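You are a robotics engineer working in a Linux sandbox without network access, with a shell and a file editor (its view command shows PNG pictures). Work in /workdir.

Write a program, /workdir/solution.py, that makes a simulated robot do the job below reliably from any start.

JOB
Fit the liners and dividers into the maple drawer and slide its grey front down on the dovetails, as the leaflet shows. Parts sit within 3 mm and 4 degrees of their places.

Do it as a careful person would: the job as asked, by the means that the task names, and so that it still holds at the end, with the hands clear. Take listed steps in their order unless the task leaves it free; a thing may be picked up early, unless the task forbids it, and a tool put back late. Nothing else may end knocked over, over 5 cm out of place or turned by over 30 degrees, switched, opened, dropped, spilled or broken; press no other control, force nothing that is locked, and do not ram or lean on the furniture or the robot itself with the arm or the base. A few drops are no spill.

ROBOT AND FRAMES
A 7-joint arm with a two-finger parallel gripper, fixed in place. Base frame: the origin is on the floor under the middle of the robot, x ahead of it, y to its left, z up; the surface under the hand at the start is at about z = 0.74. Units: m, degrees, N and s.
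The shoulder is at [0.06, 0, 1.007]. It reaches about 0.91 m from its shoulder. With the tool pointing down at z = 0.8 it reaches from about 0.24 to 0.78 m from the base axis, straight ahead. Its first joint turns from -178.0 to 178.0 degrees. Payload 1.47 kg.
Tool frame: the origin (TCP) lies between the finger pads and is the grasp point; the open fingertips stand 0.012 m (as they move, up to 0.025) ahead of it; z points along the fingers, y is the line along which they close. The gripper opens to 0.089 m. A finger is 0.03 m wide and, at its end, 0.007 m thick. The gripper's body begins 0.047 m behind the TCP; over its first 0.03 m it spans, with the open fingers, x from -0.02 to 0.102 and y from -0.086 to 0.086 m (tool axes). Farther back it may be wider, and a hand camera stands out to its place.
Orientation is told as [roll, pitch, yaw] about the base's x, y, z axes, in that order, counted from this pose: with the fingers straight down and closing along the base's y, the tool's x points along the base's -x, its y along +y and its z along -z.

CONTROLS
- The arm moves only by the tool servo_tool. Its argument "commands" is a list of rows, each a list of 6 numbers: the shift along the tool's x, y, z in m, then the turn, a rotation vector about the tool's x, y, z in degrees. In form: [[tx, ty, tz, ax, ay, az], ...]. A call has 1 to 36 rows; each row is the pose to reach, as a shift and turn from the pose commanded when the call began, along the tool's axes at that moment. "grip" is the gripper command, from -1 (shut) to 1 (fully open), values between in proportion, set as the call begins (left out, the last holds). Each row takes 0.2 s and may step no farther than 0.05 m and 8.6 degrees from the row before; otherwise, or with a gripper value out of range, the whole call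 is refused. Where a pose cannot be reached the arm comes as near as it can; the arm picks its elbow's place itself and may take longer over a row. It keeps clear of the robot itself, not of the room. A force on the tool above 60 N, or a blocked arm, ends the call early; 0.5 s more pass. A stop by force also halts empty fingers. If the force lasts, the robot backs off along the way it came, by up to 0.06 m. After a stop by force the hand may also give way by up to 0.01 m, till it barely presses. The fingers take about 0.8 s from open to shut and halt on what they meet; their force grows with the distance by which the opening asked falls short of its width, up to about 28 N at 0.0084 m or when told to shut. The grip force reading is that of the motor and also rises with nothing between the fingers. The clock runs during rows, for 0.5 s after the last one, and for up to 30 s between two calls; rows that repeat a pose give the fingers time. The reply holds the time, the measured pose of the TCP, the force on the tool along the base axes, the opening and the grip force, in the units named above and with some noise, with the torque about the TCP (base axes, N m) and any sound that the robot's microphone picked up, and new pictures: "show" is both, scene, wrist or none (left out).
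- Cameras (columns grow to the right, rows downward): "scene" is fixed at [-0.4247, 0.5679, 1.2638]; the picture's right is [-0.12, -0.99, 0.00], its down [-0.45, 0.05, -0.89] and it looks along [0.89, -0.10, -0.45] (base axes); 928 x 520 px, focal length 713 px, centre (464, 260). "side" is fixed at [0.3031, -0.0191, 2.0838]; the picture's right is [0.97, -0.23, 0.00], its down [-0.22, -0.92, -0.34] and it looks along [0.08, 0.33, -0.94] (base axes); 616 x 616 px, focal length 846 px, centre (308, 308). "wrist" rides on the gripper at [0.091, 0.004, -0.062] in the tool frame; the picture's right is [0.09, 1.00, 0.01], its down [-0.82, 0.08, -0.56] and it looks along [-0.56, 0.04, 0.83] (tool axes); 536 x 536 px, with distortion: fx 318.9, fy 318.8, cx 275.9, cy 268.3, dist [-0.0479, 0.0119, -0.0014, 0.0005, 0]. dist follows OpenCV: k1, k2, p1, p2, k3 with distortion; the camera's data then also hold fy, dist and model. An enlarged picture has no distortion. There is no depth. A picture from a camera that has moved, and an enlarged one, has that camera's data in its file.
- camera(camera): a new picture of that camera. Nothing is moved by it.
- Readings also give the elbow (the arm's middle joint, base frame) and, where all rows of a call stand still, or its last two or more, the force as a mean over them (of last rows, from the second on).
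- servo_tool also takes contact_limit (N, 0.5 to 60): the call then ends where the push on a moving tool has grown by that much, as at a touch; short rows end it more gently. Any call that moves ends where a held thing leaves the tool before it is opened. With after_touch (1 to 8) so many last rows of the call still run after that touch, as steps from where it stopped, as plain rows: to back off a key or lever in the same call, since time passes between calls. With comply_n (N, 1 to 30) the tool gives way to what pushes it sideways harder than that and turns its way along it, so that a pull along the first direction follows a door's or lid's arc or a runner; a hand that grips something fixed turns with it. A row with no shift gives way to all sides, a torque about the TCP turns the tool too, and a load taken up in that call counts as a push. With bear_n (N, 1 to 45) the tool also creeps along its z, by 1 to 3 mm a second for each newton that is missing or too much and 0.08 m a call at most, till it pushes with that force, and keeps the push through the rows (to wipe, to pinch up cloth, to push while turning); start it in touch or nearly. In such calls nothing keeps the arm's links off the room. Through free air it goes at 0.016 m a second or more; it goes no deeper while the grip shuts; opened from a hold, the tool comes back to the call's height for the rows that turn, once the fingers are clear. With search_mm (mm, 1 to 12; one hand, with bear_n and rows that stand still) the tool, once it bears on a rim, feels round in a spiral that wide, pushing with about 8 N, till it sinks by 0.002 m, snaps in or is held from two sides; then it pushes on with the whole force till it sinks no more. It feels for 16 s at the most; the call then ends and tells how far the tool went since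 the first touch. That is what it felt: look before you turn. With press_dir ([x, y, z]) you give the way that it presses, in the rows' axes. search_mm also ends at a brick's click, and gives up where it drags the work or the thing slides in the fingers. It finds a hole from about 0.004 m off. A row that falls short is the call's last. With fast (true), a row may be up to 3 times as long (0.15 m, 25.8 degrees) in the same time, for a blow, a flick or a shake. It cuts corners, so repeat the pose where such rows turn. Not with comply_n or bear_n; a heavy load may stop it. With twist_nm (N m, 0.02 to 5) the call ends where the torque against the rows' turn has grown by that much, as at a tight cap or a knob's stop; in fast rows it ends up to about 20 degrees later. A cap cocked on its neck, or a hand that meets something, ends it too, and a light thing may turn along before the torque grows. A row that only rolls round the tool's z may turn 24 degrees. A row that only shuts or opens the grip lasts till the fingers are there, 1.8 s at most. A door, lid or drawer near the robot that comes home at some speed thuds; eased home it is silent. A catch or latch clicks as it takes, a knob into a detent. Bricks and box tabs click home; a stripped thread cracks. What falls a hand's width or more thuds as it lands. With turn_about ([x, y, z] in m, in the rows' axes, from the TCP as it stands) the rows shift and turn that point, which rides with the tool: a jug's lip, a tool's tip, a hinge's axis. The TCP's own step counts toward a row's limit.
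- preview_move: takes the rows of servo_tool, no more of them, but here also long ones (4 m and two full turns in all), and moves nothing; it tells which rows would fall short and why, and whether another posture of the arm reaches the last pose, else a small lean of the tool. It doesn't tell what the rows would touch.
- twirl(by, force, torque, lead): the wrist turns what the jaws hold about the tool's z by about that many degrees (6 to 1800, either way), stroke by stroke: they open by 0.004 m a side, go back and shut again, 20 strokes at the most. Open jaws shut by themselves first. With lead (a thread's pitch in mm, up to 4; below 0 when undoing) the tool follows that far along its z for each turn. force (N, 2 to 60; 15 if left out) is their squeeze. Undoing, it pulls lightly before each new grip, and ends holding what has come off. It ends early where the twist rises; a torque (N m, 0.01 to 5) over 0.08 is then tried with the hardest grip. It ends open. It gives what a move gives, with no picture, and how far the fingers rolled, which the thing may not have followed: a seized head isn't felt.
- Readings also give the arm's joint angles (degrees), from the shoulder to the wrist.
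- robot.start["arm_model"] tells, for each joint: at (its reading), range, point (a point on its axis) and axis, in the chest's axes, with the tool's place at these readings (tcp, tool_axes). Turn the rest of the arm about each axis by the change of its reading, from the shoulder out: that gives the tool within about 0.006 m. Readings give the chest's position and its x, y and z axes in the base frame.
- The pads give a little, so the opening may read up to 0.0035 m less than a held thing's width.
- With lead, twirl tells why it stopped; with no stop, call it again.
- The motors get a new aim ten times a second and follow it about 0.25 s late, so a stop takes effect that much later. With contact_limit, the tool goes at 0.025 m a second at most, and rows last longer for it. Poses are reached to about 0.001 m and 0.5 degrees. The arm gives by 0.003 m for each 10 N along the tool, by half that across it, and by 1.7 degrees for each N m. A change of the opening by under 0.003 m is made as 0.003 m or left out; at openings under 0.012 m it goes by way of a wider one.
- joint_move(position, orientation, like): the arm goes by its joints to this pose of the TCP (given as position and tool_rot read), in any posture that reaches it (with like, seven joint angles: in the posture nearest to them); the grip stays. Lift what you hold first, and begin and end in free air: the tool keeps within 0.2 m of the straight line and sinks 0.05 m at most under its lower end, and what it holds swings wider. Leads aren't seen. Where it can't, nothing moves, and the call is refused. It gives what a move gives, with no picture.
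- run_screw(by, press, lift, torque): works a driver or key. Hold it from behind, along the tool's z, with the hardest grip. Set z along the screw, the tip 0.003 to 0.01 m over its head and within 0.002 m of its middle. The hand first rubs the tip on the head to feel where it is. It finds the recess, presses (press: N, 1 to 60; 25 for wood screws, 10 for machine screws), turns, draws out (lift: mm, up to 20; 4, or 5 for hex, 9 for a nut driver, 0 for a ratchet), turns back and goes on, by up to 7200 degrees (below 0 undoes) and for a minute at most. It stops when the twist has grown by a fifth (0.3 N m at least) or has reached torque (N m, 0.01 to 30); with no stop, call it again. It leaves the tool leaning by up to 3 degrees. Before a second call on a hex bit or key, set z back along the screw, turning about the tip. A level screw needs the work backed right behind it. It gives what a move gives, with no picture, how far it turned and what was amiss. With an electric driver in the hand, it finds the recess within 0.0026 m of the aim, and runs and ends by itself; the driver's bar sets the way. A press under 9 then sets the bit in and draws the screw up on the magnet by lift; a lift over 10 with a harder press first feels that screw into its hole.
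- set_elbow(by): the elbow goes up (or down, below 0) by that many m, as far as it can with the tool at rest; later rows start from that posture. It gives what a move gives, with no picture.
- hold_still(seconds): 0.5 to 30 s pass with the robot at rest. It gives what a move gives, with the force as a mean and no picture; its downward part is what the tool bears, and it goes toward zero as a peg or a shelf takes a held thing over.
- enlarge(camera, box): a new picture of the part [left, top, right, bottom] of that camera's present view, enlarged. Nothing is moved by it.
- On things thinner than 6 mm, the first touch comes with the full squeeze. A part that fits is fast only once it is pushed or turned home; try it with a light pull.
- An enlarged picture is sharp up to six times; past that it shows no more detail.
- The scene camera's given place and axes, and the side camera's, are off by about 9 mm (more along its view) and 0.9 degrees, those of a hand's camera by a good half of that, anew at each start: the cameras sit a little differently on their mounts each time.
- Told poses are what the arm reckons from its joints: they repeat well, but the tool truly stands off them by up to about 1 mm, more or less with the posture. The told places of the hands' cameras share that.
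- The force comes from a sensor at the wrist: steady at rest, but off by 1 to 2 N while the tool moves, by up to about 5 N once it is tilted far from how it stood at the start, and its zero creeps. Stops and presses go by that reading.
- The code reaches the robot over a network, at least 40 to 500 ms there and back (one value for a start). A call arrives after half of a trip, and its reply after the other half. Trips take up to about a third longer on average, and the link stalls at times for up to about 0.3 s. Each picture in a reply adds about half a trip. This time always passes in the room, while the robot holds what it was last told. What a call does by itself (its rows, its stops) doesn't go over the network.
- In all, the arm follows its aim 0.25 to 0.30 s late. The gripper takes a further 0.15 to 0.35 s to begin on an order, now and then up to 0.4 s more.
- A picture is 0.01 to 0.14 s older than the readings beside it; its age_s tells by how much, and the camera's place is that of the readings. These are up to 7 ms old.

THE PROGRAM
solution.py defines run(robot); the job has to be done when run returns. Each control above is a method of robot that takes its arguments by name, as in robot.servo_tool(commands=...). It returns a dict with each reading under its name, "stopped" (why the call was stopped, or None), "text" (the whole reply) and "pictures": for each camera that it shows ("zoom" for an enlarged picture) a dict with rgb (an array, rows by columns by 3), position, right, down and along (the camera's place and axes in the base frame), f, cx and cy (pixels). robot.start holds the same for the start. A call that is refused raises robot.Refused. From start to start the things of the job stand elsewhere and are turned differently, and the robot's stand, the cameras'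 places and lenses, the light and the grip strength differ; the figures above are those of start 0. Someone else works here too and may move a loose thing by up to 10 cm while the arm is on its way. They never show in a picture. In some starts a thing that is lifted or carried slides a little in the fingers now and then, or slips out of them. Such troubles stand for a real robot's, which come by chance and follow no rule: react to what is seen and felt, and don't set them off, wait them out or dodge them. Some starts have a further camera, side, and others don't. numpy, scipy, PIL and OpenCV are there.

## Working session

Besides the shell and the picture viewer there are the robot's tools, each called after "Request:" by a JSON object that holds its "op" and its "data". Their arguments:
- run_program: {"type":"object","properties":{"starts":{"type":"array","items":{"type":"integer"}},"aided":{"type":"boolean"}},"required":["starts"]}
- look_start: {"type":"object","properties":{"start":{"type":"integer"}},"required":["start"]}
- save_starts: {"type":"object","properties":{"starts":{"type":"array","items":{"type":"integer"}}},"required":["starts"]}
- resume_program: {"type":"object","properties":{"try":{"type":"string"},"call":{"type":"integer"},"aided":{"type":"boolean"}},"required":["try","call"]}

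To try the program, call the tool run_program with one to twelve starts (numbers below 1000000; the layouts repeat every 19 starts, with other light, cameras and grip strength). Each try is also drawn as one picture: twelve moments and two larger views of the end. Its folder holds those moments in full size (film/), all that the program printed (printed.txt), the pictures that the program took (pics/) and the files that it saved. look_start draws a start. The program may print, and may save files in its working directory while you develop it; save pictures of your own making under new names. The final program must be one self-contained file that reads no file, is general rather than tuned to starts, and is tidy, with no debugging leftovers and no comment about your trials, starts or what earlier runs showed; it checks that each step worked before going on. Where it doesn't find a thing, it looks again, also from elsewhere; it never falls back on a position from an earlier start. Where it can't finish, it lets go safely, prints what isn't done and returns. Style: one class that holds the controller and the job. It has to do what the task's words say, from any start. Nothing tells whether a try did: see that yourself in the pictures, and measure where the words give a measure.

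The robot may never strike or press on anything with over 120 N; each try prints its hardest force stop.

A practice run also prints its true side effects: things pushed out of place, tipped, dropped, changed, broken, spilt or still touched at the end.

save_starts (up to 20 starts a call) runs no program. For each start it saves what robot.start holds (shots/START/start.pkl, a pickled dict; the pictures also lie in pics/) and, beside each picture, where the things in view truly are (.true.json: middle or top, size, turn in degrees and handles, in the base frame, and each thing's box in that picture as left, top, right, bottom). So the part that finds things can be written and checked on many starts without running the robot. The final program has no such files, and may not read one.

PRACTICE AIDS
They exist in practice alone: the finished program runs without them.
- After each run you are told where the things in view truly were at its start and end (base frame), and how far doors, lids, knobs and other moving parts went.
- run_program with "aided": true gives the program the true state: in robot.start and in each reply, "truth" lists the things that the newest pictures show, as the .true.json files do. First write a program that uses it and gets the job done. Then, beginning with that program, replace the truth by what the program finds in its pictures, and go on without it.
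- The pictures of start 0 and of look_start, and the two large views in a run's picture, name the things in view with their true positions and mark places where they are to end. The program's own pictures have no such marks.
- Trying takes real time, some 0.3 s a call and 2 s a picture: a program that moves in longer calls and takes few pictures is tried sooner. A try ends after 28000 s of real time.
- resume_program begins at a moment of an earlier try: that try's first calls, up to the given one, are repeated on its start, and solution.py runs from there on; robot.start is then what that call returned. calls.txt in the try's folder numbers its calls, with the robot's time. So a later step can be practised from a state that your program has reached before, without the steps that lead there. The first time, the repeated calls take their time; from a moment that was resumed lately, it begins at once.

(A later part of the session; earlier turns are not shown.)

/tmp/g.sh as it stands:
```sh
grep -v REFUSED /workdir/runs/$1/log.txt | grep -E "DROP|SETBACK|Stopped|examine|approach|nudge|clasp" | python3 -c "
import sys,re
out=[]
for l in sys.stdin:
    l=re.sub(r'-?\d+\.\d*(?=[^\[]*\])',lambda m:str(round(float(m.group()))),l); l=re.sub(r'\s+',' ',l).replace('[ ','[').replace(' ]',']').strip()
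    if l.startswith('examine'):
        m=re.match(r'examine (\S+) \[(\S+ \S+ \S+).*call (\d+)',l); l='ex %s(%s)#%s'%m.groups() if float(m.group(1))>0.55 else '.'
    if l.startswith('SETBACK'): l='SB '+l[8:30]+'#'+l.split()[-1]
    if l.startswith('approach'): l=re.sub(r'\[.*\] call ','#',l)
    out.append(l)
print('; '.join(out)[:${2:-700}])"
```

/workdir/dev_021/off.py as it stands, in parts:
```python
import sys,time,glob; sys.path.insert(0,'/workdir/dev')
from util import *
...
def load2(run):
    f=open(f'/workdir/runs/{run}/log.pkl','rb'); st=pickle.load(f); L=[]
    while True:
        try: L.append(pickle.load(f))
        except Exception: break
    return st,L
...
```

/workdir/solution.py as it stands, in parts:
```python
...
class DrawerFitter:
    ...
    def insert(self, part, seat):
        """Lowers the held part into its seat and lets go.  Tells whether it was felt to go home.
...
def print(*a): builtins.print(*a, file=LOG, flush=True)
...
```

Request:
{"op": "run_program", "data": {"starts": [61,62,63,64,65,66,67,68], "aided": true}}

```text
start 61: the program ran to its end; ended at 972 s after 439 calls; force stops 0; side effects: none; picture: runs/022_start61/film.png
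truly, at the start (base frame, m): open drawer shell middle [0.357, 0.48, 0.774], turned -29.0 degrees; grey drawer front middle [0.081, 0.7, 0.8], turned -123.0 degrees; side liner middle [0.222, 0.598, 0.773], turned 56.0 degrees; end liner middle [0.158, 0.641, 0.773], turned 56.0 degrees; side liner middle [0.19, 0.62, 0.773], turned 56.0 degrees; end liner middle [0.126, 0.662, 0.773], turned 56.0 degrees; long divider middle [0.528, 0.395, 0.773], turned 56.0 degrees; long divider middle [0.56, 0.374, 0.773], turned 56.0 degrees; long divider middle [0.592, 0.353, 0.773], turned 56.0 degrees; cross divider middle [0.624, 0.331, 0.773], turned 56.0 degrees; short divider middle [0.596, 0.204, 0.773], turned 56.0 degrees; short divider middle [0.641, 0.272, 0.773], turned 56.0 degrees; short divider middle [0.686, 0.339, 0.773], turned 56.0 degrees; short divider middle [0.731, 0.407, 0.773], turned 56.0 degrees
truly, at the end (base frame, m): open drawer shell middle [0.357, 0.48, 0.774], turned -29.0 degrees; grey drawer front middle [0.291, 0.359, 0.794], turned -28.0 degrees; side liner middle [0.26, 0.537, 0.777], turned -119.0 degrees; end liner middle [0.311, 0.393, 0.777], turned -29.0 degrees; side liner middle [0.458, 0.43, 0.777], turned 61.0 degrees; end liner middle [0.408, 0.573, 0.777], turned 151.0 degrees; long divider middle [0.309, 0.51, 0.777], turned 61.0 degrees; long divider middle [0.359, 0.483, 0.777], turned 62.0 degrees; long divider middle [0.409, 0.456, 0.777], turned 62.0 degrees; cross divider middle [0.383, 0.527, 0.777], turned -28.0 degrees; short divider middle [0.311, 0.453, 0.777], turned -28.0 degrees; short divider middle [0.285, 0.524, 0.777], turned 152.0 degrees; short divider middle [0.384, 0.47, 0.777], turned -29.0 degrees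; short divider middle [0.41, 0.399, 0.777], turned -28.0 degrees; drawer leaflet middle [0.585, 0.682, 0.876], turned -30.0 degrees
END 439 972.3 13

start 62: the program ran to its end; ended at 1106 s after 519 calls; force stops 0; side effects: none; picture: runs/022_start62/film.png
truly, at the start (base frame, m): open drawer shell middle [0.416, 0.03, 0.773], turned -84.0 degrees; grey drawer front middle [0.413, 0.393, 0.797], turned -172.0 degrees; side liner middle [0.436, 0.225, 0.772], turned 8.0 degrees; end liner middle [0.426, 0.299, 0.772], turned 8.0 degrees; side liner middle [0.431, 0.262, 0.772], turned 8.0 degrees; end liner middle [0.421, 0.336, 0.772], turned 8.0 degrees; long divider middle [0.485, -0.143, 0.772], turned 8.0 degrees; long divider middle [0.49, -0.18, 0.772], turned 8.0 degrees; long divider middle [0.495, -0.217, 0.772], turned 8.0 degrees; cross divider middle [0.5, -0.254, 0.772], turned 8.0 degrees; short divider middle [0.389, -0.316, 0.772], turned 8.0 degrees; short divider middle [0.468, -0.305, 0.772], turned 8.0 degrees; short divider middle [0.546, -0.295, 0.772], turned 8.0 degrees; short divider middle [0.618, -0.285, 0.772], turned 7.0 degrees; drawer leaflet middle [0.704, 0.107, 0.875], turned -79.0 degrees
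truly, at the end (base frame, m): open drawer shell middle [0.416, 0.029, 0.773], turned -84.0 degrees; grey drawer front middle [0.283, 0.015, 0.792], turned -84.0 degrees; side liner middle [0.431, -0.079, 0.775], turned 6.0 degrees; end liner middle [0.321, 0.018, 0.775], turned -84.0 degrees; side liner middle [0.408, 0.139, 0.775], turned -174.0 degrees; end liner middle [0.519, 0.04, 0.775], turned 96.0 degrees; long divider middle [0.426, -0.025, 0.775], turned 6.0 degrees; long divider middle [0.415, 0.084, 0.775], turned 6.0 degrees; long divider middle [0.42, 0.029, 0.775], turned 6.0 degrees; cross divider middle [0.468, 0.034, 0.775], turned -84.0 degrees; short divider middle [0.381, -0.057, 0.775], turned 96.0 degrees; short divider middle [0.422, 0.002, 0.775], turned -84.0 degrees; short divider middle [0.369, 0.051, 0.775], turned 95.0 degrees; short divider middle [0.411, 0.111, 0.775], turned 97.0 degrees; drawer leaflet middle [0.704, 0.107, 0.875], turned -79.0 degrees
END 519 1105.9 13

start 63: the program ran to its end; ended at 918 s after 401 calls; force stops 0; side effects: none; picture: runs/022_start63/film.png
truly, at the start (base frame, m): open drawer shell middle [0.412, -0.026, 0.771], turned 174.0 degrees; grey drawer front middle [0.504, 0.334, 0.796], turned 169.0 degrees; side liner middle [0.469, 0.161, 0.77], turned -11.0 degrees; end liner middle [0.492, 0.275, 0.77], turned -11.0 degrees; side liner middle [0.484, 0.237, 0.77], turned 169.0 degrees; end liner middle [0.374, -0.311, 0.77], turned -11.0 degrees; long divider middle [0.397, -0.197, 0.77], turned -11.0 degrees; long divider middle [0.389, -0.235, 0.77], turned -11.0 degrees; long divider middle [0.382, -0.273, 0.77], turned -11.0 degrees; cross divider middle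 [0.477, 0.199, 0.77], turned 169.0 degrees; short divider middle [0.244, -0.334, 0.77], turned -11.0 degrees; short divider middle [0.324, -0.35, 0.77], turned -11.0 degrees; short divider middle [0.405, -0.367, 0.77], turned -11.0 degrees; short divider middle [0.497, -0.385, 0.77], turned -13.0 degrees; drawer leaflet middle [0.679, -0.031, 0.872], turned -102.0 degrees
truly, at the end (base frame, m): open drawer shell middle [0.411, -0.026, 0.771], turned 174.0 degrees; grey drawer front middle [0.426, 0.112, 0.79], turned 174.0 degrees; side liner middle [0.524, -0.042, 0.773], turned 84.0 degrees; end liner middle [0.4, -0.133, 0.773], turned -6.0 degrees; side liner middle [0.297, -0.018, 0.773], turned -96.0 degrees; end liner middle [0.422, 0.073, 0.773], turned 174.0 degrees; long divider middle [0.354, -0.024, 0.773], turned -96.0 degrees; long divider middle [0.411, -0.029, 0.773], turned -96.0 degrees; long divider middle [0.468, -0.036, 0.773], turned -96.0 degrees; cross divider middle [0.406, -0.08, 0.773], turned 174.0 degrees; short divider middle [0.331, 0.029, 0.773], turned -6.0 degrees; short divider middle [0.383, -0.026, 0.773], turned -5.0 degrees; short divider middle [0.445, 0.018, 0.773], turned -7.0 degrees; short divider middle [0.496, -0.039, 0.773], turned -6.0 degrees; drawer leaflet middle [0.679, -0.031, 0.872], turned -102.0 degrees
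END 401 918.2 13

start 64: the program ran to its end; ended at 996 s after 431 calls; force stops 0; side effects: none; picture: runs/022_start64/film.png
truly, at the start (base frame, m): open drawer shell middle [0.484, 0.008, 0.779], turned -111.0 degrees; grey drawer front middle [0.538, 0.369, 0.805], turned 171.0 degrees; side liner middle [0.51, 0.198, 0.778], turned -9.0 degrees; end liner middle [0.523, 0.274, 0.778], turned -9.0 degrees; side liner middle [0.516, 0.236, 0.778], turned -9.0 degrees; end liner middle [0.529, 0.311, 0.778], turned -9.0 degrees; long divider middle [0.451, -0.165, 0.778], turned -9.0 degrees; long divider middle [0.445, -0.202, 0.778], turned -9.0 degrees; long divider middle [0.439, -0.24, 0.778], turned -9.0 degrees; cross divider middle [0.433, -0.278, 0.778], turned -9.0 degrees; short divider middle [0.305, -0.305, 0.778], turned -9.0 degrees; short divider middle [0.385, -0.318, 0.778], turned -9.0 degrees; short divider middle [0.465, -0.331, 0.778], turned -9.0 degrees; short divider middle [0.539, -0.344, 0.778], turned -10.0 degrees
truly, at the end (base frame, m): open drawer shell middle [0.484, 0.007, 0.779], turned -111.0 degrees; grey drawer front middle [0.357, 0.056, 0.799], turned -111.0 degrees; side liner middle [0.529, 0.11, 0.782], turned 159.0 degrees; end liner middle [0.393, 0.042, 0.782], turned -111.0 degrees; side liner middle [0.449, -0.1, 0.782], turned -21.0 degrees; end liner middle [0.584, -0.031, 0.782], turned 69.0 degrees; long divider middle [0.489, 0.005, 0.782], turned -21.0 degrees; long divider middle [0.469, -0.048, 0.782], turned -21.0 degrees; long divider middle [0.509, 0.058, 0.782], turned -21.0 degrees; cross divider middle [0.535, -0.013, 0.782], turned 69.0 degrees; short divider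 middle [0.413, -0.056, 0.782], turned -111.0 degrees; short divider middle [0.479, -0.022, 0.782], turned 69.0 degrees; short divider middle [0.453, 0.048, 0.782], turned 69.0 degrees; short divider middle [0.519, 0.084, 0.782], turned 69.0 degrees; drawer leaflet middle [0.732, -0.153, 0.881], turned -97.0 degrees
END 431 995.3 13

start 65: the program ran to its end; ended at 1175 s after 559 calls; force stops 0; side effects: none; picture: runs/022_start65/film.png
truly, at the start (base frame, m): open drawer shell middle [0.339, 0.402, 0.778], turned 50.0 degrees; grey drawer front middle [0.181, 0.737, 0.798], turned 38.0 degrees; side liner middle [0.235, 0.539, 0.778], turned 38.0 degrees; end liner middle [0.188, 0.599, 0.778], turned 38.0 degrees; side liner middle [0.165, 0.629, 0.778], turned 38.0 degrees; end liner middle [0.212, 0.569, 0.778], turned 38.0 degrees; long divider middle [0.461, 0.248, 0.778], turned 38.0 degrees; long divider middle [0.485, 0.218, 0.778], turned 38.0 degrees; long divider middle [0.508, 0.188, 0.778], turned 38.0 degrees; cross divider middle [0.531, 0.158, 0.778], turned 38.0 degrees; short divider middle [0.465, 0.047, 0.778], turned 38.0 degrees; short divider middle [0.529, 0.096, 0.778], turned 38.0 degrees; short divider middle [0.599, 0.151, 0.778], turned 38.0 degrees; short divider middle [0.656, 0.195, 0.778], turned 38.0 degrees
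truly, at the end (base frame, m): open drawer shell middle [0.339, 0.403, 0.778], turned 50.0 degrees; grey drawer front middle [0.443, 0.316, 0.798], turned 50.0 degrees; side liner middle [0.264, 0.321, 0.781], turned -40.0 degrees; end liner middle [0.258, 0.471, 0.781], turned -130.0 degrees; side liner middle [0.408, 0.492, 0.781], turned 140.0 degrees; end liner middle [0.414, 0.341, 0.781], turned 50.0 degrees; long divider middle [0.3, 0.364, 0.781], turned 140.0 degrees; long divider middle [0.336, 0.407, 0.781], turned 140.0 degrees; long divider middle [0.372, 0.449, 0.781], turned 140.0 degrees; cross divider middle [0.298, 0.438, 0.781], turned 50.0 degrees; short divider middle [0.427, 0.439, 0.781], turned 50.0 degrees; short divider middle [0.354, 0.428, 0.781], turned 50.0 degrees; short divider middle [0.355, 0.353, 0.781], turned 50.0 degrees; short divider middle [0.282, 0.343, 0.781], turned 50.0 degrees; drawer leaflet middle [0.642, 0.488, 0.881], turned -56.0 degrees
END 559 1174.2 13

start 66: the program ran to its end; ended at 1061 s after 484 calls; force stops 0; side effects: none; picture: runs/022_start66/film.png
truly, at the start (base frame, m): open drawer shell middle [0.453, 0.035, 0.767], turned 87.0 degrees; grey drawer front middle [0.474, 0.385, 0.793], turned -180.0 degrees; side liner middle [0.474, 0.324, 0.766], turned 0.0 degrees; end liner middle [0.476, -0.157, 0.766], turned 0.0 degrees; side liner middle [0.474, 0.245, 0.766], turned 0.0 degrees; end liner middle [0.476, -0.275, 0.766], turned -180.0 degrees; long divider middle [0.474, 0.205, 0.766], turned 0.0 degrees; long divider middle [0.476, -0.196, 0.766], turned 0.0 degrees; long divider middle [0.474, 0.284, 0.766], turned 0.0 degrees; cross divider middle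 [0.476, -0.236, 0.766], turned -180.0 degrees; short divider middle [0.351, -0.325, 0.766], turned 0.0 degrees; short divider middle [0.435, -0.325, 0.766], turned 0.0 degrees; short divider middle [0.519, -0.325, 0.766], turned 0.0 degrees; short divider middle [0.603, -0.324, 0.766], turned 0.0 degrees
truly, at the end (base frame, m): open drawer shell middle [0.452, 0.035, 0.767], turned 87.0 degrees; grey drawer front middle [0.594, 0.028, 0.787], turned 87.0 degrees; side liner middle [0.454, 0.152, 0.77], turned 177.0 degrees; end liner middle [0.554, 0.03, 0.77], turned 87.0 degrees; side liner middle [0.442, -0.081, 0.77], turned -3.0 degrees; end liner middle [0.343, 0.041, 0.77], turned -93.0 degrees; long divider middle [0.449, 0.036, 0.77], turned 177.0 degrees; long divider middle [0.451, 0.094, 0.77], turned 177.0 degrees; long divider middle [0.446, -0.023, 0.77], turned 177.0 degrees; cross divider middle [0.397, 0.038, 0.77], turned -93.0 degrees; short divider middle [0.504, 0.12, 0.77], turned 87.0 degrees; short divider middle [0.45, 0.065, 0.77], turned 88.0 degrees; short divider middle [0.499, 0.004, 0.77], turned 87.0 degrees; short divider middle [0.444, -0.052, 0.77], turned -93.0 degrees; drawer leaflet middle [0.734, -0.036, 0.868], turned -84.0 degrees
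END 484 1060.8 13

start 67: the program ran to its end; ended at 1074 s after 504 calls; force stops 0; side effects: none; picture: runs/022_start67/film.png
truly, at the start (base frame, m): open drawer shell middle [0.447, 0.253, 0.778], turned 98.0 degrees; grey drawer front middle [0.436, 0.597, 0.803], turned -167.0 degrees; side liner middle [0.476, 0.426, 0.777], turned 13.0 degrees; end liner middle [0.468, 0.464, 0.777], turned 13.0 degrees; side liner middle [0.56, 0.07, 0.777], turned -167.0 degrees; end liner middle [0.587, -0.043, 0.777], turned -167.0 degrees; long divider middle [0.459, 0.502, 0.777], turned -167.0 degrees; long divider middle [0.45, 0.539, 0.777], turned -167.0 degrees; long divider middle [0.578, -0.005, 0.777], turned 13.0 degrees; cross divider middle [0.569, 0.033, 0.777], turned 13.0 degrees; short divider middle [0.479, -0.118, 0.777], turned 13.0 degrees; short divider middle [0.555, -0.099, 0.777], turned 12.0 degrees; short divider middle [0.639, -0.08, 0.777], turned 13.0 degrees; short divider middle [0.719, -0.061, 0.777], turned 13.0 degrees; drawer leaflet middle [0.767, 0.308, 0.879], turned -76.0 degrees
truly, at the end (base frame, m): open drawer shell middle [0.447, 0.252, 0.778], turned 98.0 degrees; grey drawer front middle [0.584, 0.271, 0.798], turned 98.0 degrees; side liner middle [0.459, 0.139, 0.781], turned 8.0 degrees; end liner middle [0.545, 0.265, 0.781], turned 98.0 degrees; side liner middle [0.428, 0.365, 0.781], turned -172.0 degrees; end liner middle [0.34, 0.237, 0.781], turned -82.0 degrees; long divider middle [0.451, 0.195, 0.781], turned -172.0 degrees; long divider middle [0.435, 0.308, 0.781], turned -172.0 degrees; long divider middle [0.443, 0.251, 0.781], turned -172.0 degrees; cross divider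 middle [0.393, 0.244, 0.781], turned 98.0 degrees; short divider middle [0.482, 0.343, 0.781], turned 98.0 degrees; short divider middle [0.44, 0.28, 0.781], turned 98.0 degrees; short divider middle [0.497, 0.23, 0.781], turned 98.0 degrees; short divider middle [0.455, 0.166, 0.781], turned 97.0 degrees; drawer leaflet middle [0.767, 0.308, 0.879], turned -76.0 degrees
END 504 1074.2 13

start 68: the program ran to its end; ended at 998 s after 459 calls; force stops 0; side effects: none; picture: runs/022_start68/film.png
truly, at the start (base frame, m): open drawer shell middle [0.348, 0.308, 0.76], turned -46.0 degrees; grey drawer front middle [0.179, 0.591, 0.784], turned -143.0 degrees; side liner middle [0.281, 0.458, 0.759], turned 37.0 degrees; end liner middle [0.259, 0.487, 0.759], turned -143.0 degrees; side liner middle [0.531, 0.132, 0.759], turned -143.0 degrees; end liner middle [0.508, 0.162, 0.759], turned -143.0 degrees; long divider middle [0.236, 0.517, 0.759], turned 37.0 degrees; long divider middle [0.575, 0.074, 0.759], turned 37.0 degrees; long divider middle [0.553, 0.103, 0.759], turned 37.0 degrees; cross divider middle [0.214, 0.546, 0.759], turned -143.0 degrees; short divider middle [0.515, -0.03, 0.759], turned 37.0 degrees; short divider middle [0.573, 0.013, 0.759], turned 37.0 degrees; short divider middle [0.635, 0.061, 0.759], turned 37.0 degrees; short divider middle [0.698, 0.109, 0.759], turned 37.0 degrees
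truly, at the end (base frame, m): open drawer shell middle [0.349, 0.307, 0.76], turned -46.0 degrees; grey drawer front middle [0.253, 0.214, 0.779], turned -46.0 degrees; side liner middle [0.427, 0.231, 0.763], turned 44.0 degrees; end liner middle [0.423, 0.378, 0.763], turned 134.0 degrees; side liner middle [0.276, 0.388, 0.763], turned -136.0 degrees; end liner middle [0.281, 0.24, 0.763], turned -46.0 degrees; long divider middle [0.39, 0.27, 0.763], turned 44.0 degrees; long divider middle [0.352, 0.31, 0.763], turned 44.0 degrees; long divider middle [0.315, 0.349, 0.763], turned 44.0 degrees; cross divider middle [0.386, 0.343, 0.763], turned -46.0 degrees; short divider middle [0.374, 0.217, 0.763], turned -46.0 degrees; short divider middle [0.372, 0.29, 0.763], turned -47.0 degrees; short divider middle [0.299, 0.296, 0.763], turned 134.0 degrees; short divider middle [0.296, 0.368, 0.763], turned 135.0 degrees; drawer leaflet middle [0.583, 0.457, 0.863], turned -52.0 degrees
END 459 997.6 13
```

```bash
cd /workdir; cp final_021.py solution.py; for r in runs/022_*; do n=$(basename $r); echo "$n: $(bash /tmp/g.sh $n 400)"; done; cat > /tmp/c9.py <<'EOF'
import sys; sys.path.insert(0,'/workdir/dev')
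from off import *
for run in sys.argv[1:]:
    st,L=load2(run); last=None
    for n,(t,c,k,r,s) in enumerate(L):
        for th in (r or {}).get('truth') or []:
            if 'leaflet' in th['name'] and (last is None or np.abs(np.subtract(th['centre'],last)).max()>0.001):
                last=th['centre']; print(run,n,t[-40:],last,th['yaw'],th['size'])
EOF
python3 /tmp/c9.py 022_start65 020_start46 015_start27; for r in runs/020_* runs/022_*; do echo -n "$(basename $r):"; awk '/^==/{printf " %s", n?n:""; n=0} /^  try/{n++} END{print " " n}' $r/log.txt; done
```

```text
022_start61: 
022_start62: 
022_start63: 
022_start64: 
022_start65: SB it slipped out of the #430; ex 0.84(-145 -318 -39)#465; approach 47 6 51 short 0.0 #471
022_start66: 
022_start67: 
022_start68: 
022_start65 1 run/run/survey/find_shell/swing [0.541, 0.592, 0.881] -54.0 [0.42, 0.193, 0.265]
022_start65 87 semble/install/insert/bring/travel/swing [0.74, 0.698, 0.881] 128.0 [0.42, 0.193, 0.265]
022_start65 88 le/install/insert/bring/travel/move/rows [0.541, 0.592, 0.881] -54.0 [0.42, 0.193, 0.265]
022_start65 88 le/install/insert/bring/travel/move/rows [0.74, 0.698, 0.881] 128.0 [0.42, 0.193, 0.265]
022_start65 89 ble/install/insert/bring/align/snap/rows [0.541, 0.592, 0.881] -54.0 [0.42, 0.193, 0.265]
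022_start65 89 ble/install/insert/bring/align/snap/rows [0.74, 0.698, 0.881] 128.0 [0.42, 0.193, 0.265]
022_start65 90 /assemble/install/insert/poise/feel/rows [0.541, 0.592, 0.881] -54.0 [0.42, 0.193, 0.265]
022_start65 90 /assemble/install/insert/poise/feel/rows [0.74, 0.698, 0.881] 128.0 [0.42, 0.193, 0.265]
022_start65 91 /assemble/install/insert/lower/move/rows [0.541, 0.592, 0.881] -54.0 [0.42, 0.193, 0.265]
022_start65 91 /assemble/install/insert/lower/move/rows [0.74, 0.698, 0.881] 128.0 [0.42, 0.193, 0.265]
022_start65 92 /assemble/install/insert/lower/move/rows [0.541, 0.592, 0.881] -54.0 [0.42, 0.193, 0.265]
022_start65 92 /assemble/install/insert/lower/move/rows [0.74, 0.698, 0.881] 128.0 [0.42, 0.193, 0.265]
022_start65 93 /assemble/install/insert/lower/move/rows [0.541, 0.592, 0.881] -54.0 [0.42, 0.193, 0.265]
022_start65 93 /assemble/install/insert/lower/move/rows [0.74, 0.698, 0.881] 128.0 [0.42, 0.193, 0.265]
022_start65 94 mble/install/insert/let_go/set_grip/rows [0.541, 0.592, 0.881] -54.0 [0.42, 0.193, 0.265]
022_start65 94 mble/install/insert/let_go/set_grip/rows [0.74, 0.698, 0.881] 128.0 [0.42, 0.193, 0.265]
022_start65 95 assemble/install/insert/let_go/move/rows [0.541, 0.592, 0.881] -54.0 [0.42, 0.193, 0.265]
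022_start65 95 assemble/install/insert/let_go/move/rows [0.74, 0.698, 0.881] 128.0 [0.42, 0.193, 0.265]
022_start65 96 /install/push_home/travel/rise/move/rows [0.541, 0.592, 0.881] -54.0 [0.42, 0.193, 0.265]
022_start65 96 /install/push_home/travel/rise/move/rows [0.74, 0.698, 0.881] 128.0 [0.42, 0.193, 0.265]
022_start65 97 /assemble/install/push_home/travel/swing [0.541, 0.592, 0.881] -54.0 [0.42, 0.193, 0.265]
022_start65 98 emble/install/push_home/travel/move/rows [0.74, 0.698, 0.881] 128.0 [0.42, 0.193, 0.265]
022_start65 99 run/assemble/install/push_home/move/rows [0.541, 0.592, 0.881] -54.0 [0.42, 0.193, 0.265]
022_start65 99 run/assemble/install/push_home/move/rows [0.74, 0.698, 0.881] 128.0 [0.42, 0.193, 0.265]
022_start65 100 run/assemble/install/push_home/move/rows [0.541, 0.592, 0.881] -54.0 [0.42, 0.193, 0.265]
022_start65 100 run/assemble/install/push_home/move/rows [0.74, 0.698, 0.881] 128.0 [0.42, 0.193, 0.265]
022_start65 101 run/assemble/install/push_home/move/rows [0.541, 0.592, 0.881] -54.0 [0.42, 0.193, 0.265]
022_start65 101 run/assemble/install/push_home/move/rows [0.74, 0.698, 0.881] 128.0 [0.42, 0.193, 0.265]
022_start65 102 inspect/watch_shell/views/rise/move/rows [0.541, 0.592, 0.881] -54.0 [0.42, 0.193, 0.265]
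022_start65 102 inspect/watch_shell/views/rise/move/rows [0.74, 0.698, 0.881] 128.0 [0.42, 0.193, 0.265]
022_start65 103 nspect/watch_shell/views/go_to_see/swing [0.541, 0.592, 0.881] -54.0 [0.42, 0.193, 0.265]
022_start65 514 semble/install/insert/bring/travel/swing [0.74, 0.698, 0.881] 128.0 [0.42, 0.193, 0.265]
022_start65 515 le/install/insert/bring/travel/move/rows [0.541, 0.592, 0.881] -54.0 [0.42, 0.193, 0.265]
022_start65 515 le/install/insert/bring/travel/move/rows [0.74, 0.698, 0.881] 128.0 [0.42, 0.193, 0.265]
022_start65 516 ble/install/insert/bring/align/snap/rows [0.541, 0.592, 0.881] -54.0 [0.42, 0.193, 0.265]
022_start65 516 ble/install/insert/bring/align/snap/rows [0.74, 0.698, 0.881] 128.0 [0.42, 0.193, 0.265]
022_start65 517 /assemble/install/insert/poise/feel/rows [0.541, 0.592, 0.881] -54.0 [0.42, 0.193, 0.265]
022_start65 517 /assemble/install/insert/poise/feel/rows [0.74, 0.698, 0.881] 128.0 [0.42, 0.193, 0.265]
022_start65 518 /assemble/install/insert/lower/move/rows [0.541, 0.592, 0.881] -54.0 [0.42, 0.193, 0.265]
022_start65 518 /assemble/install/insert/lower/move/rows [0.74, 0.698, 0.881] 128.0 [0.42, 0.193, 0.265]
022_start65 519 /assemble/install/insert/lower/move/rows [0.541, 0.592, 0.881] -54.0 [0.42, 0.193, 0.265]
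022_start65 519 /assemble/install/insert/lower/move/rows [0.74, 0.698, 0.881] 128.0 [0.42, 0.193, 0.265]
022_start65 520 /assemble/install/insert/lower/move/rows [0.541, 0.592, 0.881] -54.0 [0.42, 0.193, 0.265]
022_start65 520 /assemble/install/insert/lower/move/rows [0.74, 0.698, 0.881] 128.0 [0.42, 0.193, 0.265]
022_start65 521 /assemble/install/insert/lower/feel/rows [0.541, 0.592, 0.881] -54.0 [0.42, 0.193, 0.265]
022_start65 521 /assemble/install/insert/lower/feel/rows [0.74, 0.698, 0.881] 128.0 [0.42, 0.193, 0.265]
022_start65 522 /assemble/install/insert/lower/feel/rows [0.541, 0.592, 0.881] -54.0 [0.42, 0.193, 0.265]
022_start65 522 /assemble/install/insert/lower/feel/rows [0.74, 0.698, 0.881] 128.0 [0.42, 0.193, 0.265]
022_start65 523 mble/install/insert/let_go/set_grip/rows [0.541, 0.592, 0.881] -54.0 [0.42, 0.193, 0.265]
022_start65 523 mble/install/insert/let_go/set_grip/rows [0.74, 0.698, 0.881] 128.0 [0.42, 0.193, 0.265]
022_start65 524 assemble/install/insert/let_go/move/rows [0.541, 0.592, 0.881] -54.0 [0.42, 0.193, 0.265]
022_start65 524 assemble/install/insert/let_go/move/rows [0.74, 0.698, 0.881] 128.0 [0.42, 0.193, 0.265]
022_start65 525 inspect/watch_shell/views/rise/move/rows [0.541, 0.592, 0.881] -54.0 [0.42, 0.193, 0.265]
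022_start65 525 inspect/watch_shell/views/rise/move/rows [0.74, 0.698, 0.881] 128.0 [0.42, 0.193, 0.265]
022_start65 526 nspect/watch_shell/views/go_to_see/swing [0.541, 0.592, 0.881] -54.0 [0.42, 0.193, 0.265]
022_start65 538 semble/install/insert/bring/travel/swing [0.642, 0.488, 0.881] -56.0 [0.42, 0.193, 0.265]
020_start46 1 run/run/survey/find_shell/swing [0.541, 0.592, 0.881] -54.0 [0.42, 0.193, 0.265]
020_start46 85 run/assemble/install/insert/travel/swing [0.74, 0.698, 0.881] 128.0 [0.42, 0.193, 0.265]
020_start46 86 assemble/install/insert/travel/move/rows [0.541, 0.592, 0.881] -54.0 [0.42, 0.193, 0.265]
020_start46 86 assemble/install/insert/travel/move/rows [0.74, 0.698, 0.881] 128.0 [0.42, 0.193, 0.265]
020_start46 87 /assemble/install/insert/align/snap/rows [0.541, 0.592, 0.881] -54.0 [0.42, 0.193, 0.265]
020_start46 87 /assemble/install/insert/align/snap/rows [0.74, 0.698, 0.881] 128.0 [0.42, 0.193, 0.265]
020_start46 88 /assemble/install/insert/poise/feel/rows [0.541, 0.592, 0.881] -54.0 [0.42, 0.193, 0.265]
020_start46 88 /assemble/install/insert/poise/feel/rows [0.74, 0.698, 0.881] 128.0 [0.42, 0.193, 0.265]
020_start46 89 /assemble/install/insert/lower/move/rows [0.541, 0.592, 0.881] -54.0 [0.42, 0.193, 0.265]
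020_start46 89 /assemble/install/insert/lower/move/rows [0.74, 0.698, 0.881] 128.0 [0.42, 0.193, 0.265]
020_start46 90 /assemble/install/insert/lower/move/rows [0.541, 0.592, 0.881] -54.0 [0.42, 0.193, 0.265]
020_start46 90 /assemble/install/insert/lower/move/rows [0.74, 0.698, 0.881] 128.0 [0.42, 0.193, 0.265]
020_start46 91 /assemble/install/insert/lower/move/rows [0.541, 0.592, 0.881] -54.0 [0.42, 0.193, 0.265]
020_start46 91 /assemble/install/insert/lower/move/rows [0.74, 0.698, 0.881] 128.0 [0.42, 0.193, 0.265]
020_start46 92 /assemble/install/insert/lower/feel/rows [0.541, 0.592, 0.881] -54.0 [0.42, 0.193, 0.265]
020_start46 92 /assemble/install/insert/lower/feel/rows [0.74, 0.698, 0.881] 128.0 [0.42, 0.193, 0.265]
020_start46 93 /assemble/install/insert/lower/feel/rows [0.541, 0.592, 0.881] -54.0 [0.42, 0.193, 0.265]
020_start46 93 /assemble/install/insert/lower/feel/rows [0.74, 0.698, 0.881] 128.0 [0.42, 0.193, 0.265]
020_start46 94 /assemble/install/insert/lower/feel/rows [0.541, 0.592, 0.881] -54.0 [0.42, 0.193, 0.265]
020_start46 94 /assemble/install/insert/lower/feel/rows [0.74, 0.698, 0.881] 128.0 [0.42, 0.193, 0.265]
020_start46 95 mble/install/insert/let_go/set_grip/rows [0.541, 0.592, 0.881] -54.0 [0.42, 0.193, 0.265]
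020_start46 95 mble/install/insert/let_go/set_grip/rows [0.74, 0.698, 0.881] 128.0 [0.42, 0.193, 0.265]
020_start46 96 assemble/install/insert/let_go/move/rows [0.541, 0.592, 0.881] -54.0 [0.42, 0.193, 0.265]
020_start46 96 assemble/install/insert/let_go/move/rows [0.74, 0.698, 0.881] 128.0 [0.42, 0.193, 0.265]
020_start46 97 /install/push_home/travel/rise/move/rows [0.541, 0.592, 0.881] -54.0 [0.42, 0.193, 0.265]
020_start46 97 /install/push_home/travel/rise/move/rows [0.74, 0.698, 0.881] 128.0 [0.42, 0.193, 0.265]
020_start46 98 /assemble/install/push_home/travel/swing [0.541, 0.592, 0.881] -54.0 [0.42, 0.193, 0.265]
020_start46 99 emble/install/push_home/travel/move/rows [0.74, 0.698, 0.881] 128.0 [0.42, 0.193, 0.265]
020_start46 100 run/assemble/install/push_home/move/rows [0.541, 0.592, 0.881] -54.0 [0.42, 0.193, 0.265]
020_start46 100 run/assemble/install/push_home/move/rows [0.74, 0.698, 0.881] 128.0 [0.42, 0.193, 0.265]
020_start46 101 run/assemble/install/push_home/move/rows [0.541, 0.592, 0.881] -54.0 [0.42, 0.193, 0.265]
020_start46 101 run/assemble/install/push_home/move/rows [0.74, 0.698, 0.881] 128.0 [0.42, 0.193, 0.265]
020_start46 102 run/assemble/install/push_home/move/rows [0.541, 0.592, 0.881] -54.0 [0.42, 0.193, 0.265]
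020_start46 102 run/assemble/install/push_home/move/rows [0.74, 0.698, 0.881] 128.0 [0.42, 0.193, 0.265]
020_start46 103 inspect/watch_shell/views/rise/move/rows [0.541, 0.592, 0.881] -54.0 [0.42, 0.193, 0.265]
020_start46 103 inspect/watch_shell/views/rise/move/rows [0.74, 0.698, 0.881] 128.0 [0.42, 0.193, 0.265]
020_start46 104 nspect/watch_shell/views/go_to_see/swing [0.541, 0.592, 0.881] -54.0 [0.42, 0.193, 0.265]
020_start46 357 run/assemble/install/insert/travel/swing [0.74, 0.698, 0.881] 128.0 [0.42, 0.193, 0.265]
020_start46 358 assemble/install/insert/travel/move/rows [0.541, 0.592, 0.881] -54.0 [0.42, 0.193, 0.265]
020_start46 358 assemble/install/insert/travel/move/rows [0.74, 0.698, 0.881] 128.0 [0.42, 0.193, 0.265]
020_start46 359 /assemble/install/insert/align/snap/rows [0.541, 0.592, 0.881] -54.0 [0.42, 0.193, 0.265]
020_start46 359 /assemble/install/insert/align/snap/rows [0.74, 0.698, 0.881] 128.0 [0.42, 0.193, 0.265]
020_start46 360 /assemble/install/insert/poise/feel/rows [0.541, 0.592, 0.881] -54.0 [0.42, 0.193, 0.265]
020_start46 360 /assemble/install/insert/poise/feel/rows [0.74, 0.698, 0.881] 128.0 [0.42, 0.193, 0.265]
020_start46 361 /assemble/install/insert/lower/move/rows [0.541, 0.592, 0.881] -54.0 [0.42, 0.193, 0.265]
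020_start46 361 /assemble/install/insert/lower/move/rows [0.74, 0.698, 0.881] 128.0 [0.42, 0.193, 0.265]
020_start46 362 /assemble/install/insert/lower/feel/rows [0.541, 0.592, 0.881] -54.0 [0.42, 0.193, 0.265]
020_start46 362 /assemble/install/insert/lower/feel/rows [0.74, 0.698, 0.881] 128.0 [0.42, 0.193, 0.265]
020_start46 363 /assemble/install/insert/lower/feel/rows [0.541, 0.592, 0.881] -54.0 [0.42, 0.193, 0.265]
020_start46 363 /assemble/install/insert/lower/feel/rows [0.74, 0.698, 0.881] 128.0 [0.42, 0.193, 0.265]
020_start46 364 /assemble/install/insert/lower/feel/rows [0.541, 0.592, 0.881] -54.0 [0.42, 0.193, 0.265]
020_start46 364 /assemble/install/insert/lower/feel/rows [0.74, 0.698, 0.881] 128.0 [0.42, 0.193, 0.265]
020_start46 365 /assemble/install/insert/lower/feel/rows [0.541, 0.592, 0.881] -54.0 [0.42, 0.193, 0.265]
020_start46 365 /assemble/install/insert/lower/feel/rows [0.74, 0.698, 0.881] 128.0 [0.42, 0.193, 0.265]
020_start46 366 /assemble/install/insert/lower/move/rows [0.541, 0.592, 0.881] -54.0 [0.42, 0.193, 0.265]
020_start46 366 /assemble/install/insert/lower/move/rows [0.74, 0.698, 0.881] 128.0 [0.42, 0.193, 0.265]
020_start46 367 /assemble/install/insert/lower/feel/rows [0.541, 0.592, 0.881] -54.0 [0.42, 0.193, 0.265]
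020_start46 367 /assemble/install/insert/lower/feel/rows [0.74, 0.698, 0.881] 128.0 [0.42, 0.193, 0.265]
020_start46 368 /assemble/install/insert/lower/feel/rows [0.541, 0.592, 0.881] -54.0 [0.42, 0.193, 0.265]
020_start46 368 /assemble/install/insert/lower/feel/rows [0.74, 0.698, 0.881] 128.0 [0.42, 0.193, 0.265]
020_start46 369 /assemble/install/insert/lower/feel/rows [0.541, 0.592, 0.881] -54.0 [0.42, 0.193, 0.265]
020_start46 369 /assemble/install/insert/lower/feel/rows [0.74, 0.698, 0.881] 128.0 [0.42, 0.193, 0.265]
020_start46 370 /assemble/install/insert/lower/feel/rows [0.541, 0.592, 0.881] -54.0 [0.42, 0.193, 0.265]
020_start46 370 /assemble/install/insert/lower/feel/rows [0.74, 0.698, 0.881] 128.0 [0.42, 0.193, 0.265]
020_start46 371 /assemble/install/insert/lower/move/rows [0.541, 0.592, 0.881] -54.0 [0.42, 0.193, 0.265]
020_start46 371 /assemble/install/insert/lower/move/rows [0.74, 0.698, 0.881] 128.0 [0.42, 0.193, 0.265]
020_start46 372 /assemble/install/insert/lower/move/rows [0.541, 0.592, 0.881] -54.0 [0.42, 0.193, 0.265]
020_start46 372 /assemble/install/insert/lower/move/rows [0.74, 0.698, 0.881] 128.0 [0.42, 0.193, 0.265]
020_start46 373 /assemble/install/insert/lower/feel/rows [0.541, 0.592, 0.881] -54.0 [0.42, 0.193, 0.265]
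020_start46 373 /assemble/install/insert/lower/feel/rows [0.74, 0.698, 0.881] 128.0 [0.42, 0.193, 0.265]
020_start46 374 /assemble/install/insert/lower/feel/rows [0.541, 0.592, 0.881] -54.0 [0.42, 0.193, 0.265]
020_start46 374 /assemble/install/insert/lower/feel/rows [0.74, 0.698, 0.881] 128.0 [0.42, 0.193, 0.265]
020_start46 375 /assemble/install/insert/lower/feel/rows [0.541, 0.592, 0.881] -54.0 [0.42, 0.193, 0.265]
020_start46 375 /assemble/install/insert/lower/feel/rows [0.74, 0.698, 0.881] 128.0 [0.42, 0.193, 0.265]
020_start46 376 mble/install/insert/let_go/set_grip/rows [0.541, 0.592, 0.881] -54.0 [0.42, 0.193, 0.265]
020_start46 376 mble/install/insert/let_go/set_grip/rows [0.74, 0.698, 0.881] 128.0 [0.42, 0.193, 0.265]
020_start46 377 assemble/install/insert/let_go/move/rows [0.541, 0.592, 0.881] -54.0 [0.42, 0.193, 0.265]
020_start46 377 assemble/install/insert/let_go/move/rows [0.74, 0.698, 0.881] 128.0 [0.42, 0.193, 0.265]
020_start46 378 inspect/watch_shell/views/rise/move/rows [0.541, 0.592, 0.881] -54.0 [0.42, 0.193, 0.265]
020_start46 378 inspect/watch_shell/views/rise/move/rows [0.74, 0.698, 0.881] 128.0 [0.42, 0.193, 0.265]
020_start46 379 nspect/watch_shell/views/go_to_see/swing [0.541, 0.592, 0.881] -54.0 [0.42, 0.193, 0.265]
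020_start46 391 run/assemble/install/insert/travel/swing [0.619, 0.517, 0.881] -56.0 [0.42, 0.193, 0.265]
015_start27 0 survey/move/rows [0.541, 0.592, 0.881] -54.0 [0.42, 0.193, 0.265]
015_start27 86 fit/insert/travel/swing [0.74, 0.698, 0.881] 128.0 [0.42, 0.193, 0.265]
015_start27 87 fit/insert/travel/move/rows [0.541, 0.592, 0.881] -54.0 [0.42, 0.193, 0.265]
015_start27 87 fit/insert/travel/move/rows [0.74, 0.698, 0.881] 128.0 [0.42, 0.193, 0.265]
015_start27 88 fit/insert/align/snap/rows [0.541, 0.592, 0.881] -54.0 [0.42, 0.193, 0.265]
015_start27 88 fit/insert/align/snap/rows [0.74, 0.698, 0.881] 128.0 [0.42, 0.193, 0.265]
015_start27 89 fit/insert/feel/rows [0.541, 0.592, 0.881] -54.0 [0.42, 0.193, 0.265]
015_start27 89 fit/insert/feel/rows [0.74, 0.698, 0.881] 128.0 [0.42, 0.193, 0.265]
015_start27 90 fit/insert/lower/move/rows [0.541, 0.592, 0.881] -54.0 [0.42, 0.193, 0.265]
015_start27 90 fit/insert/lower/move/rows [0.74, 0.698, 0.881] 128.0 [0.42, 0.193, 0.265]
015_start27 91 fit/insert/rows [0.541, 0.592, 0.881] -54.0 [0.42, 0.193, 0.265]
015_start27 91 fit/insert/rows [0.74, 0.698, 0.881] 128.0 [0.42, 0.193, 0.265]
015_start27 92 fit/insert/lower/move/rows [0.541, 0.592, 0.881] -54.0 [0.42, 0.193, 0.265]
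015_start27 92 fit/insert/lower/move/rows [0.74, 0.698, 0.881] 128.0 [0.42, 0.193, 0.265]
015_start27 93 fit/insert/lower/move/rows [0.541, 0.592, 0.881] -54.0 [0.42, 0.193, 0.265]
015_start27 93 fit/insert/lower/move/rows [0.74, 0.698, 0.881] 128.0 [0.42, 0.193, 0.265]
015_start27 94 fit/insert/lower/move/rows [0.541, 0.592, 0.881] -54.0 [0.42, 0.193, 0.265]
015_start27 94 fit/insert/lower/move/rows [0.74, 0.698, 0.881] 128.0 [0.42, 0.193, 0.265]
015_start27 95 fit/insert/lower/feel/rows [0.541, 0.592, 0.881] -54.0 [0.42, 0.193, 0.265]
015_start27 95 fit/insert/lower/feel/rows [0.74, 0.698, 0.881] 128.0 [0.42, 0.193, 0.265]
015_start27 96 fit/insert/lower/feel/rows [0.541, 0.592, 0.881] -54.0 [0.42, 0.193, 0.265]
015_start27 96 fit/insert/lower/feel/rows [0.74, 0.698, 0.881] 128.0 [0.42, 0.193, 0.265]
015_start27 97 fit/insert/let_go/set_grip/rows [0.541, 0.592, 0.881] -54.0 [0.42, 0.193, 0.265]
015_start27 97 fit/insert/let_go/set_grip/rows [0.74, 0.698, 0.881] 128.0 [0.42, 0.193, 0.265]
015_start27 98 fit/insert/let_go/move/rows [0.541, 0.592, 0.881] -54.0 [0.42, 0.193, 0.265]
015_start27 98 fit/insert/let_go/move/rows [0.74, 0.698, 0.881] 128.0 [0.42, 0.193, 0.265]
015_start27 99 fit/push_home/travel/rise/move/rows [0.541, 0.592, 0.881] -54.0 [0.42, 0.193, 0.265]
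015_start27 99 fit/push_home/travel/rise/move/rows [0.74, 0.698, 0.881] 128.0 [0.42, 0.193, 0.265]
015_start27 100 fit/push_home/travel/swing [0.541, 0.592, 0.881] -54.0 [0.42, 0.193, 0.265]
015_start27 101 fit/push_home/travel/move/rows [0.74, 0.698, 0.881] 128.0 [0.42, 0.193, 0.265]
015_start27 102 fit/push_home/move/rows [0.541, 0.592, 0.881] -54.0 [0.42, 0.193, 0.265]
015_start27 102 fit/push_home/move/rows [0.74, 0.698, 0.881] 128.0 [0.42, 0.193, 0.265]
015_start27 103 fit/push_home/move/rows [0.541, 0.592, 0.881] -54.0 [0.42, 0.193, 0.265]
015_start27 103 fit/push_home/move/rows [0.74, 0.698, 0.881] 128.0 [0.42, 0.193, 0.265]
015_start27 104 fit/push_home/move/rows [0.541, 0.592, 0.881] -54.0 [0.42, 0.193, 0.265]
015_start27 104 fit/push_home/move/rows [0.74, 0.698, 0.881] 128.0 [0.42, 0.193, 0.265]
015_start27 105 fit/inspect/rise/move/rows [0.541, 0.592, 0.881] -54.0 [0.42, 0.193, 0.265]
015_start27 105 fit/inspect/rise/move/rows [0.74, 0.698, 0.881] 128.0 [0.42, 0.193, 0.265]
015_start27 106 fit/inspect/go_to_see/swing [0.541, 0.592, 0.881] -54.0 [0.42, 0.193, 0.265]
015_start27 371 fit/insert/travel/swing [0.74, 0.698, 0.881] 128.0 [0.42, 0.193, 0.265]
015_start27 372 fit/insert/travel/move/rows [0.541, 0.592, 0.881] -54.0 [0.42, 0.193, 0.265]
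015_start27 372 fit/insert/travel/move/rows [0.74, 0.698, 0.881] 128.0 [0.42, 0.193, 0.265]
015_start27 373 fit/insert/align/snap/rows [0.541, 0.592, 0.881] -54.0 [0.42, 0.193, 0.265]
015_start27 373 fit/insert/align/snap/rows [0.74, 0.698, 0.881] 128.0 [0.42, 0.193, 0.265]
015_start27 374 fit/insert/feel/rows [0.541, 0.592, 0.881] -54.0 [0.42, 0.193, 0.265]
015_start27 374 fit/insert/feel/rows [0.74, 0.698, 0.881] 128.0 [0.42, 0.193, 0.265]
015_start27 375 fit/insert/lower/move/rows [0.541, 0.592, 0.881] -54.0 [0.42, 0.193, 0.265]
015_start27 375 fit/insert/lower/move/rows [0.74, 0.698, 0.881] 128.0 [0.42, 0.193, 0.265]
015_start27 376 fit/insert/lower/feel/rows [0.541, 0.592, 0.881] -54.0 [0.42, 0.193, 0.265]
015_start27 376 fit/insert/lower/feel/rows [0.74, 0.698, 0.881] 128.0 [0.42, 0.193, 0.265]
015_start27 377 fit/insert/lower/feel/rows [0.541, 0.592, 0.881] -54.0 [0.42, 0.193, 0.265]
015_start27 377 fit/insert/lower/feel/rows [0.74, 0.698, 0.881] 128.0 [0.42, 0.193, 0.265]
015_start27 378 fit/insert/lower/feel/rows [0.541, 0.592, 0.881] -54.0 [0.42, 0.193, 0.265]
015_start27 378 fit/insert/lower/feel/rows [0.74, 0.698, 0.881] 128.0 [0.42, 0.193, 0.265]
015_start27 379 fit/insert/lower/feel/rows [0.541, 0.592, 0.881] -54.0 [0.42, 0.193, 0.265]
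015_start27 379 fit/insert/lower/feel/rows [0.74, 0.698, 0.881] 128.0 [0.42, 0.193, 0.265]
015_start27 380 fit/insert/lower/move/rows [0.541, 0.592, 0.881] -54.0 [0.42, 0.193, 0.265]
015_start27 380 fit/insert/lower/move/rows [0.74, 0.698, 0.881] 128.0 [0.42, 0.193, 0.265]
015_start27 381 fit/insert/lower/feel/rows [0.541, 0.592, 0.881] -54.0 [0.42, 0.193, 0.265]
015_start27 381 fit/insert/lower/feel/rows [0.74, 0.698, 0.881] 128.0 [0.42, 0.193, 0.265]
015_start27 382 fit/insert/lower/feel/rows [0.541, 0.592, 0.881] -54.0 [0.42, 0.193, 0.265]
015_start27 382 fit/insert/lower/feel/rows [0.74, 0.698, 0.881] 128.0 [0.42, 0.193, 0.265]
015_start27 383 fit/insert/lower/feel/rows [0.541, 0.592, 0.881] -54.0 [0.42, 0.193, 0.265]
015_start27 383 fit/insert/lower/feel/rows [0.74, 0.698, 0.881] 128.0 [0.42, 0.193, 0.265]
015_start27 384 fit/insert/lower/move/rows [0.541, 0.592, 0.881] -54.0 [0.42, 0.193, 0.265]
015_start27 384 fit/insert/lower/move/rows [0.74, 0.698, 0.881] 128.0 [0.42, 0.193, 0.265]
015_start27 385 fit/insert/lower/feel/rows [0.541, 0.592, 0.881] -54.0 [0.42, 0.193, 0.265]
015_start27 385 fit/insert/lower/feel/rows [0.74, 0.698, 0.881] 128.0 [0.42, 0.193, 0.265]
015_start27 386 fit/insert/lower/feel/rows [0.541, 0.592, 0.881] -54.0 [0.42, 0.193, 0.265]
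015_start27 386 fit/insert/lower/feel/rows [0.74, 0.698, 0.881] 128.0 [0.42, 0.193, 0.265]
015_start27 387 fit/insert/let_go/set_grip/rows [0.541, 0.592, 0.881] -54.0 [0.42, 0.193, 0.265]
015_start27 387 fit/insert/let_go/set_grip/rows [0.74, 0.698, 0.881] 128.0 [0.42, 0.193, 0.265]
015_start27 388 fit/insert/let_go/move/rows [0.541, 0.592, 0.881] -54.0 [0.42, 0.193, 0.265]
015_start27 388 fit/insert/let_go/move/rows [0.74, 0.698, 0.881] 128.0 [0.42, 0.193, 0.265]
015_start27 389 fit/inspect/rise/move/rows [0.541, 0.592, 0.881] -54.0 [0.42, 0.193, 0.265]
015_start27 389 fit/inspect/rise/move/rows [0.74, 0.698, 0.881] 128.0 [0.42, 0.193, 0.265]
015_start27 390 fit/inspect/go_to_see/swing [0.541, 0.592, 0.881] -54.0 [0.42, 0.193, 0.265]
015_start27 402 fit/insert/travel/swing [0.652, 0.476, 0.881] -56.0 [0.42, 0.193, 0.265]
020_start38:  1 1 1 1 1 1 2 1 1 1 1 1 1
020_start39:  1 1 1 1 1 1 1 1 1 1 1 1 1
020_start40:  1  1 1 1 1 1 1 1 1 1 1 1 1
020_start41:   1 1  2 1 1 1 1 2 1 1 1 1 1
020_start42:  1 1 1 1 1 1 1 1 1 1 1 1 1
020_start43:  1 1 1 1 1 1 1 1 1 1 1 1 4
020_start44:  1 1 1 1 1 1 1 10 1 1 2 1 1 2
020_start46:  1 1 1 1 1 1 1 1 1 1 1 1 1
020_start47:  1 1 1 1 1 1 1  1 1 1 1 1 8
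020_start48:  1 1 1 1 1 1 1  2 1 1 1 5 1
020_start49:  1 1 1 1 1 1 1 1 1  1 1 1 5
020_start7:  1 1 1 1 1 1 1 1 1 1 1 1 1
022_start61:  1 1 6 1 1 1 1 1 1 1 1 1 1
022_start62:  1 1 1 1 1 1 1 1 1 1 1 1 14
022_start63:  1 1 1 1 1 1 1 1 1 1 1 1 1
022_start64:  1 1 1 1 1 1 1 1 1 1 1 1 1
022_start65:  1 1 1 1 1 1 1 1 1 1 1  1 1
022_start66:  1 1 1 1 1 1 1 1 1 1 1 1 14
022_start67:  1 1 1 1 1 1 1 1 1 1 1 1 3
022_start68:  1 1 1 1 1 1 1 1 1 1 1 1 1
```

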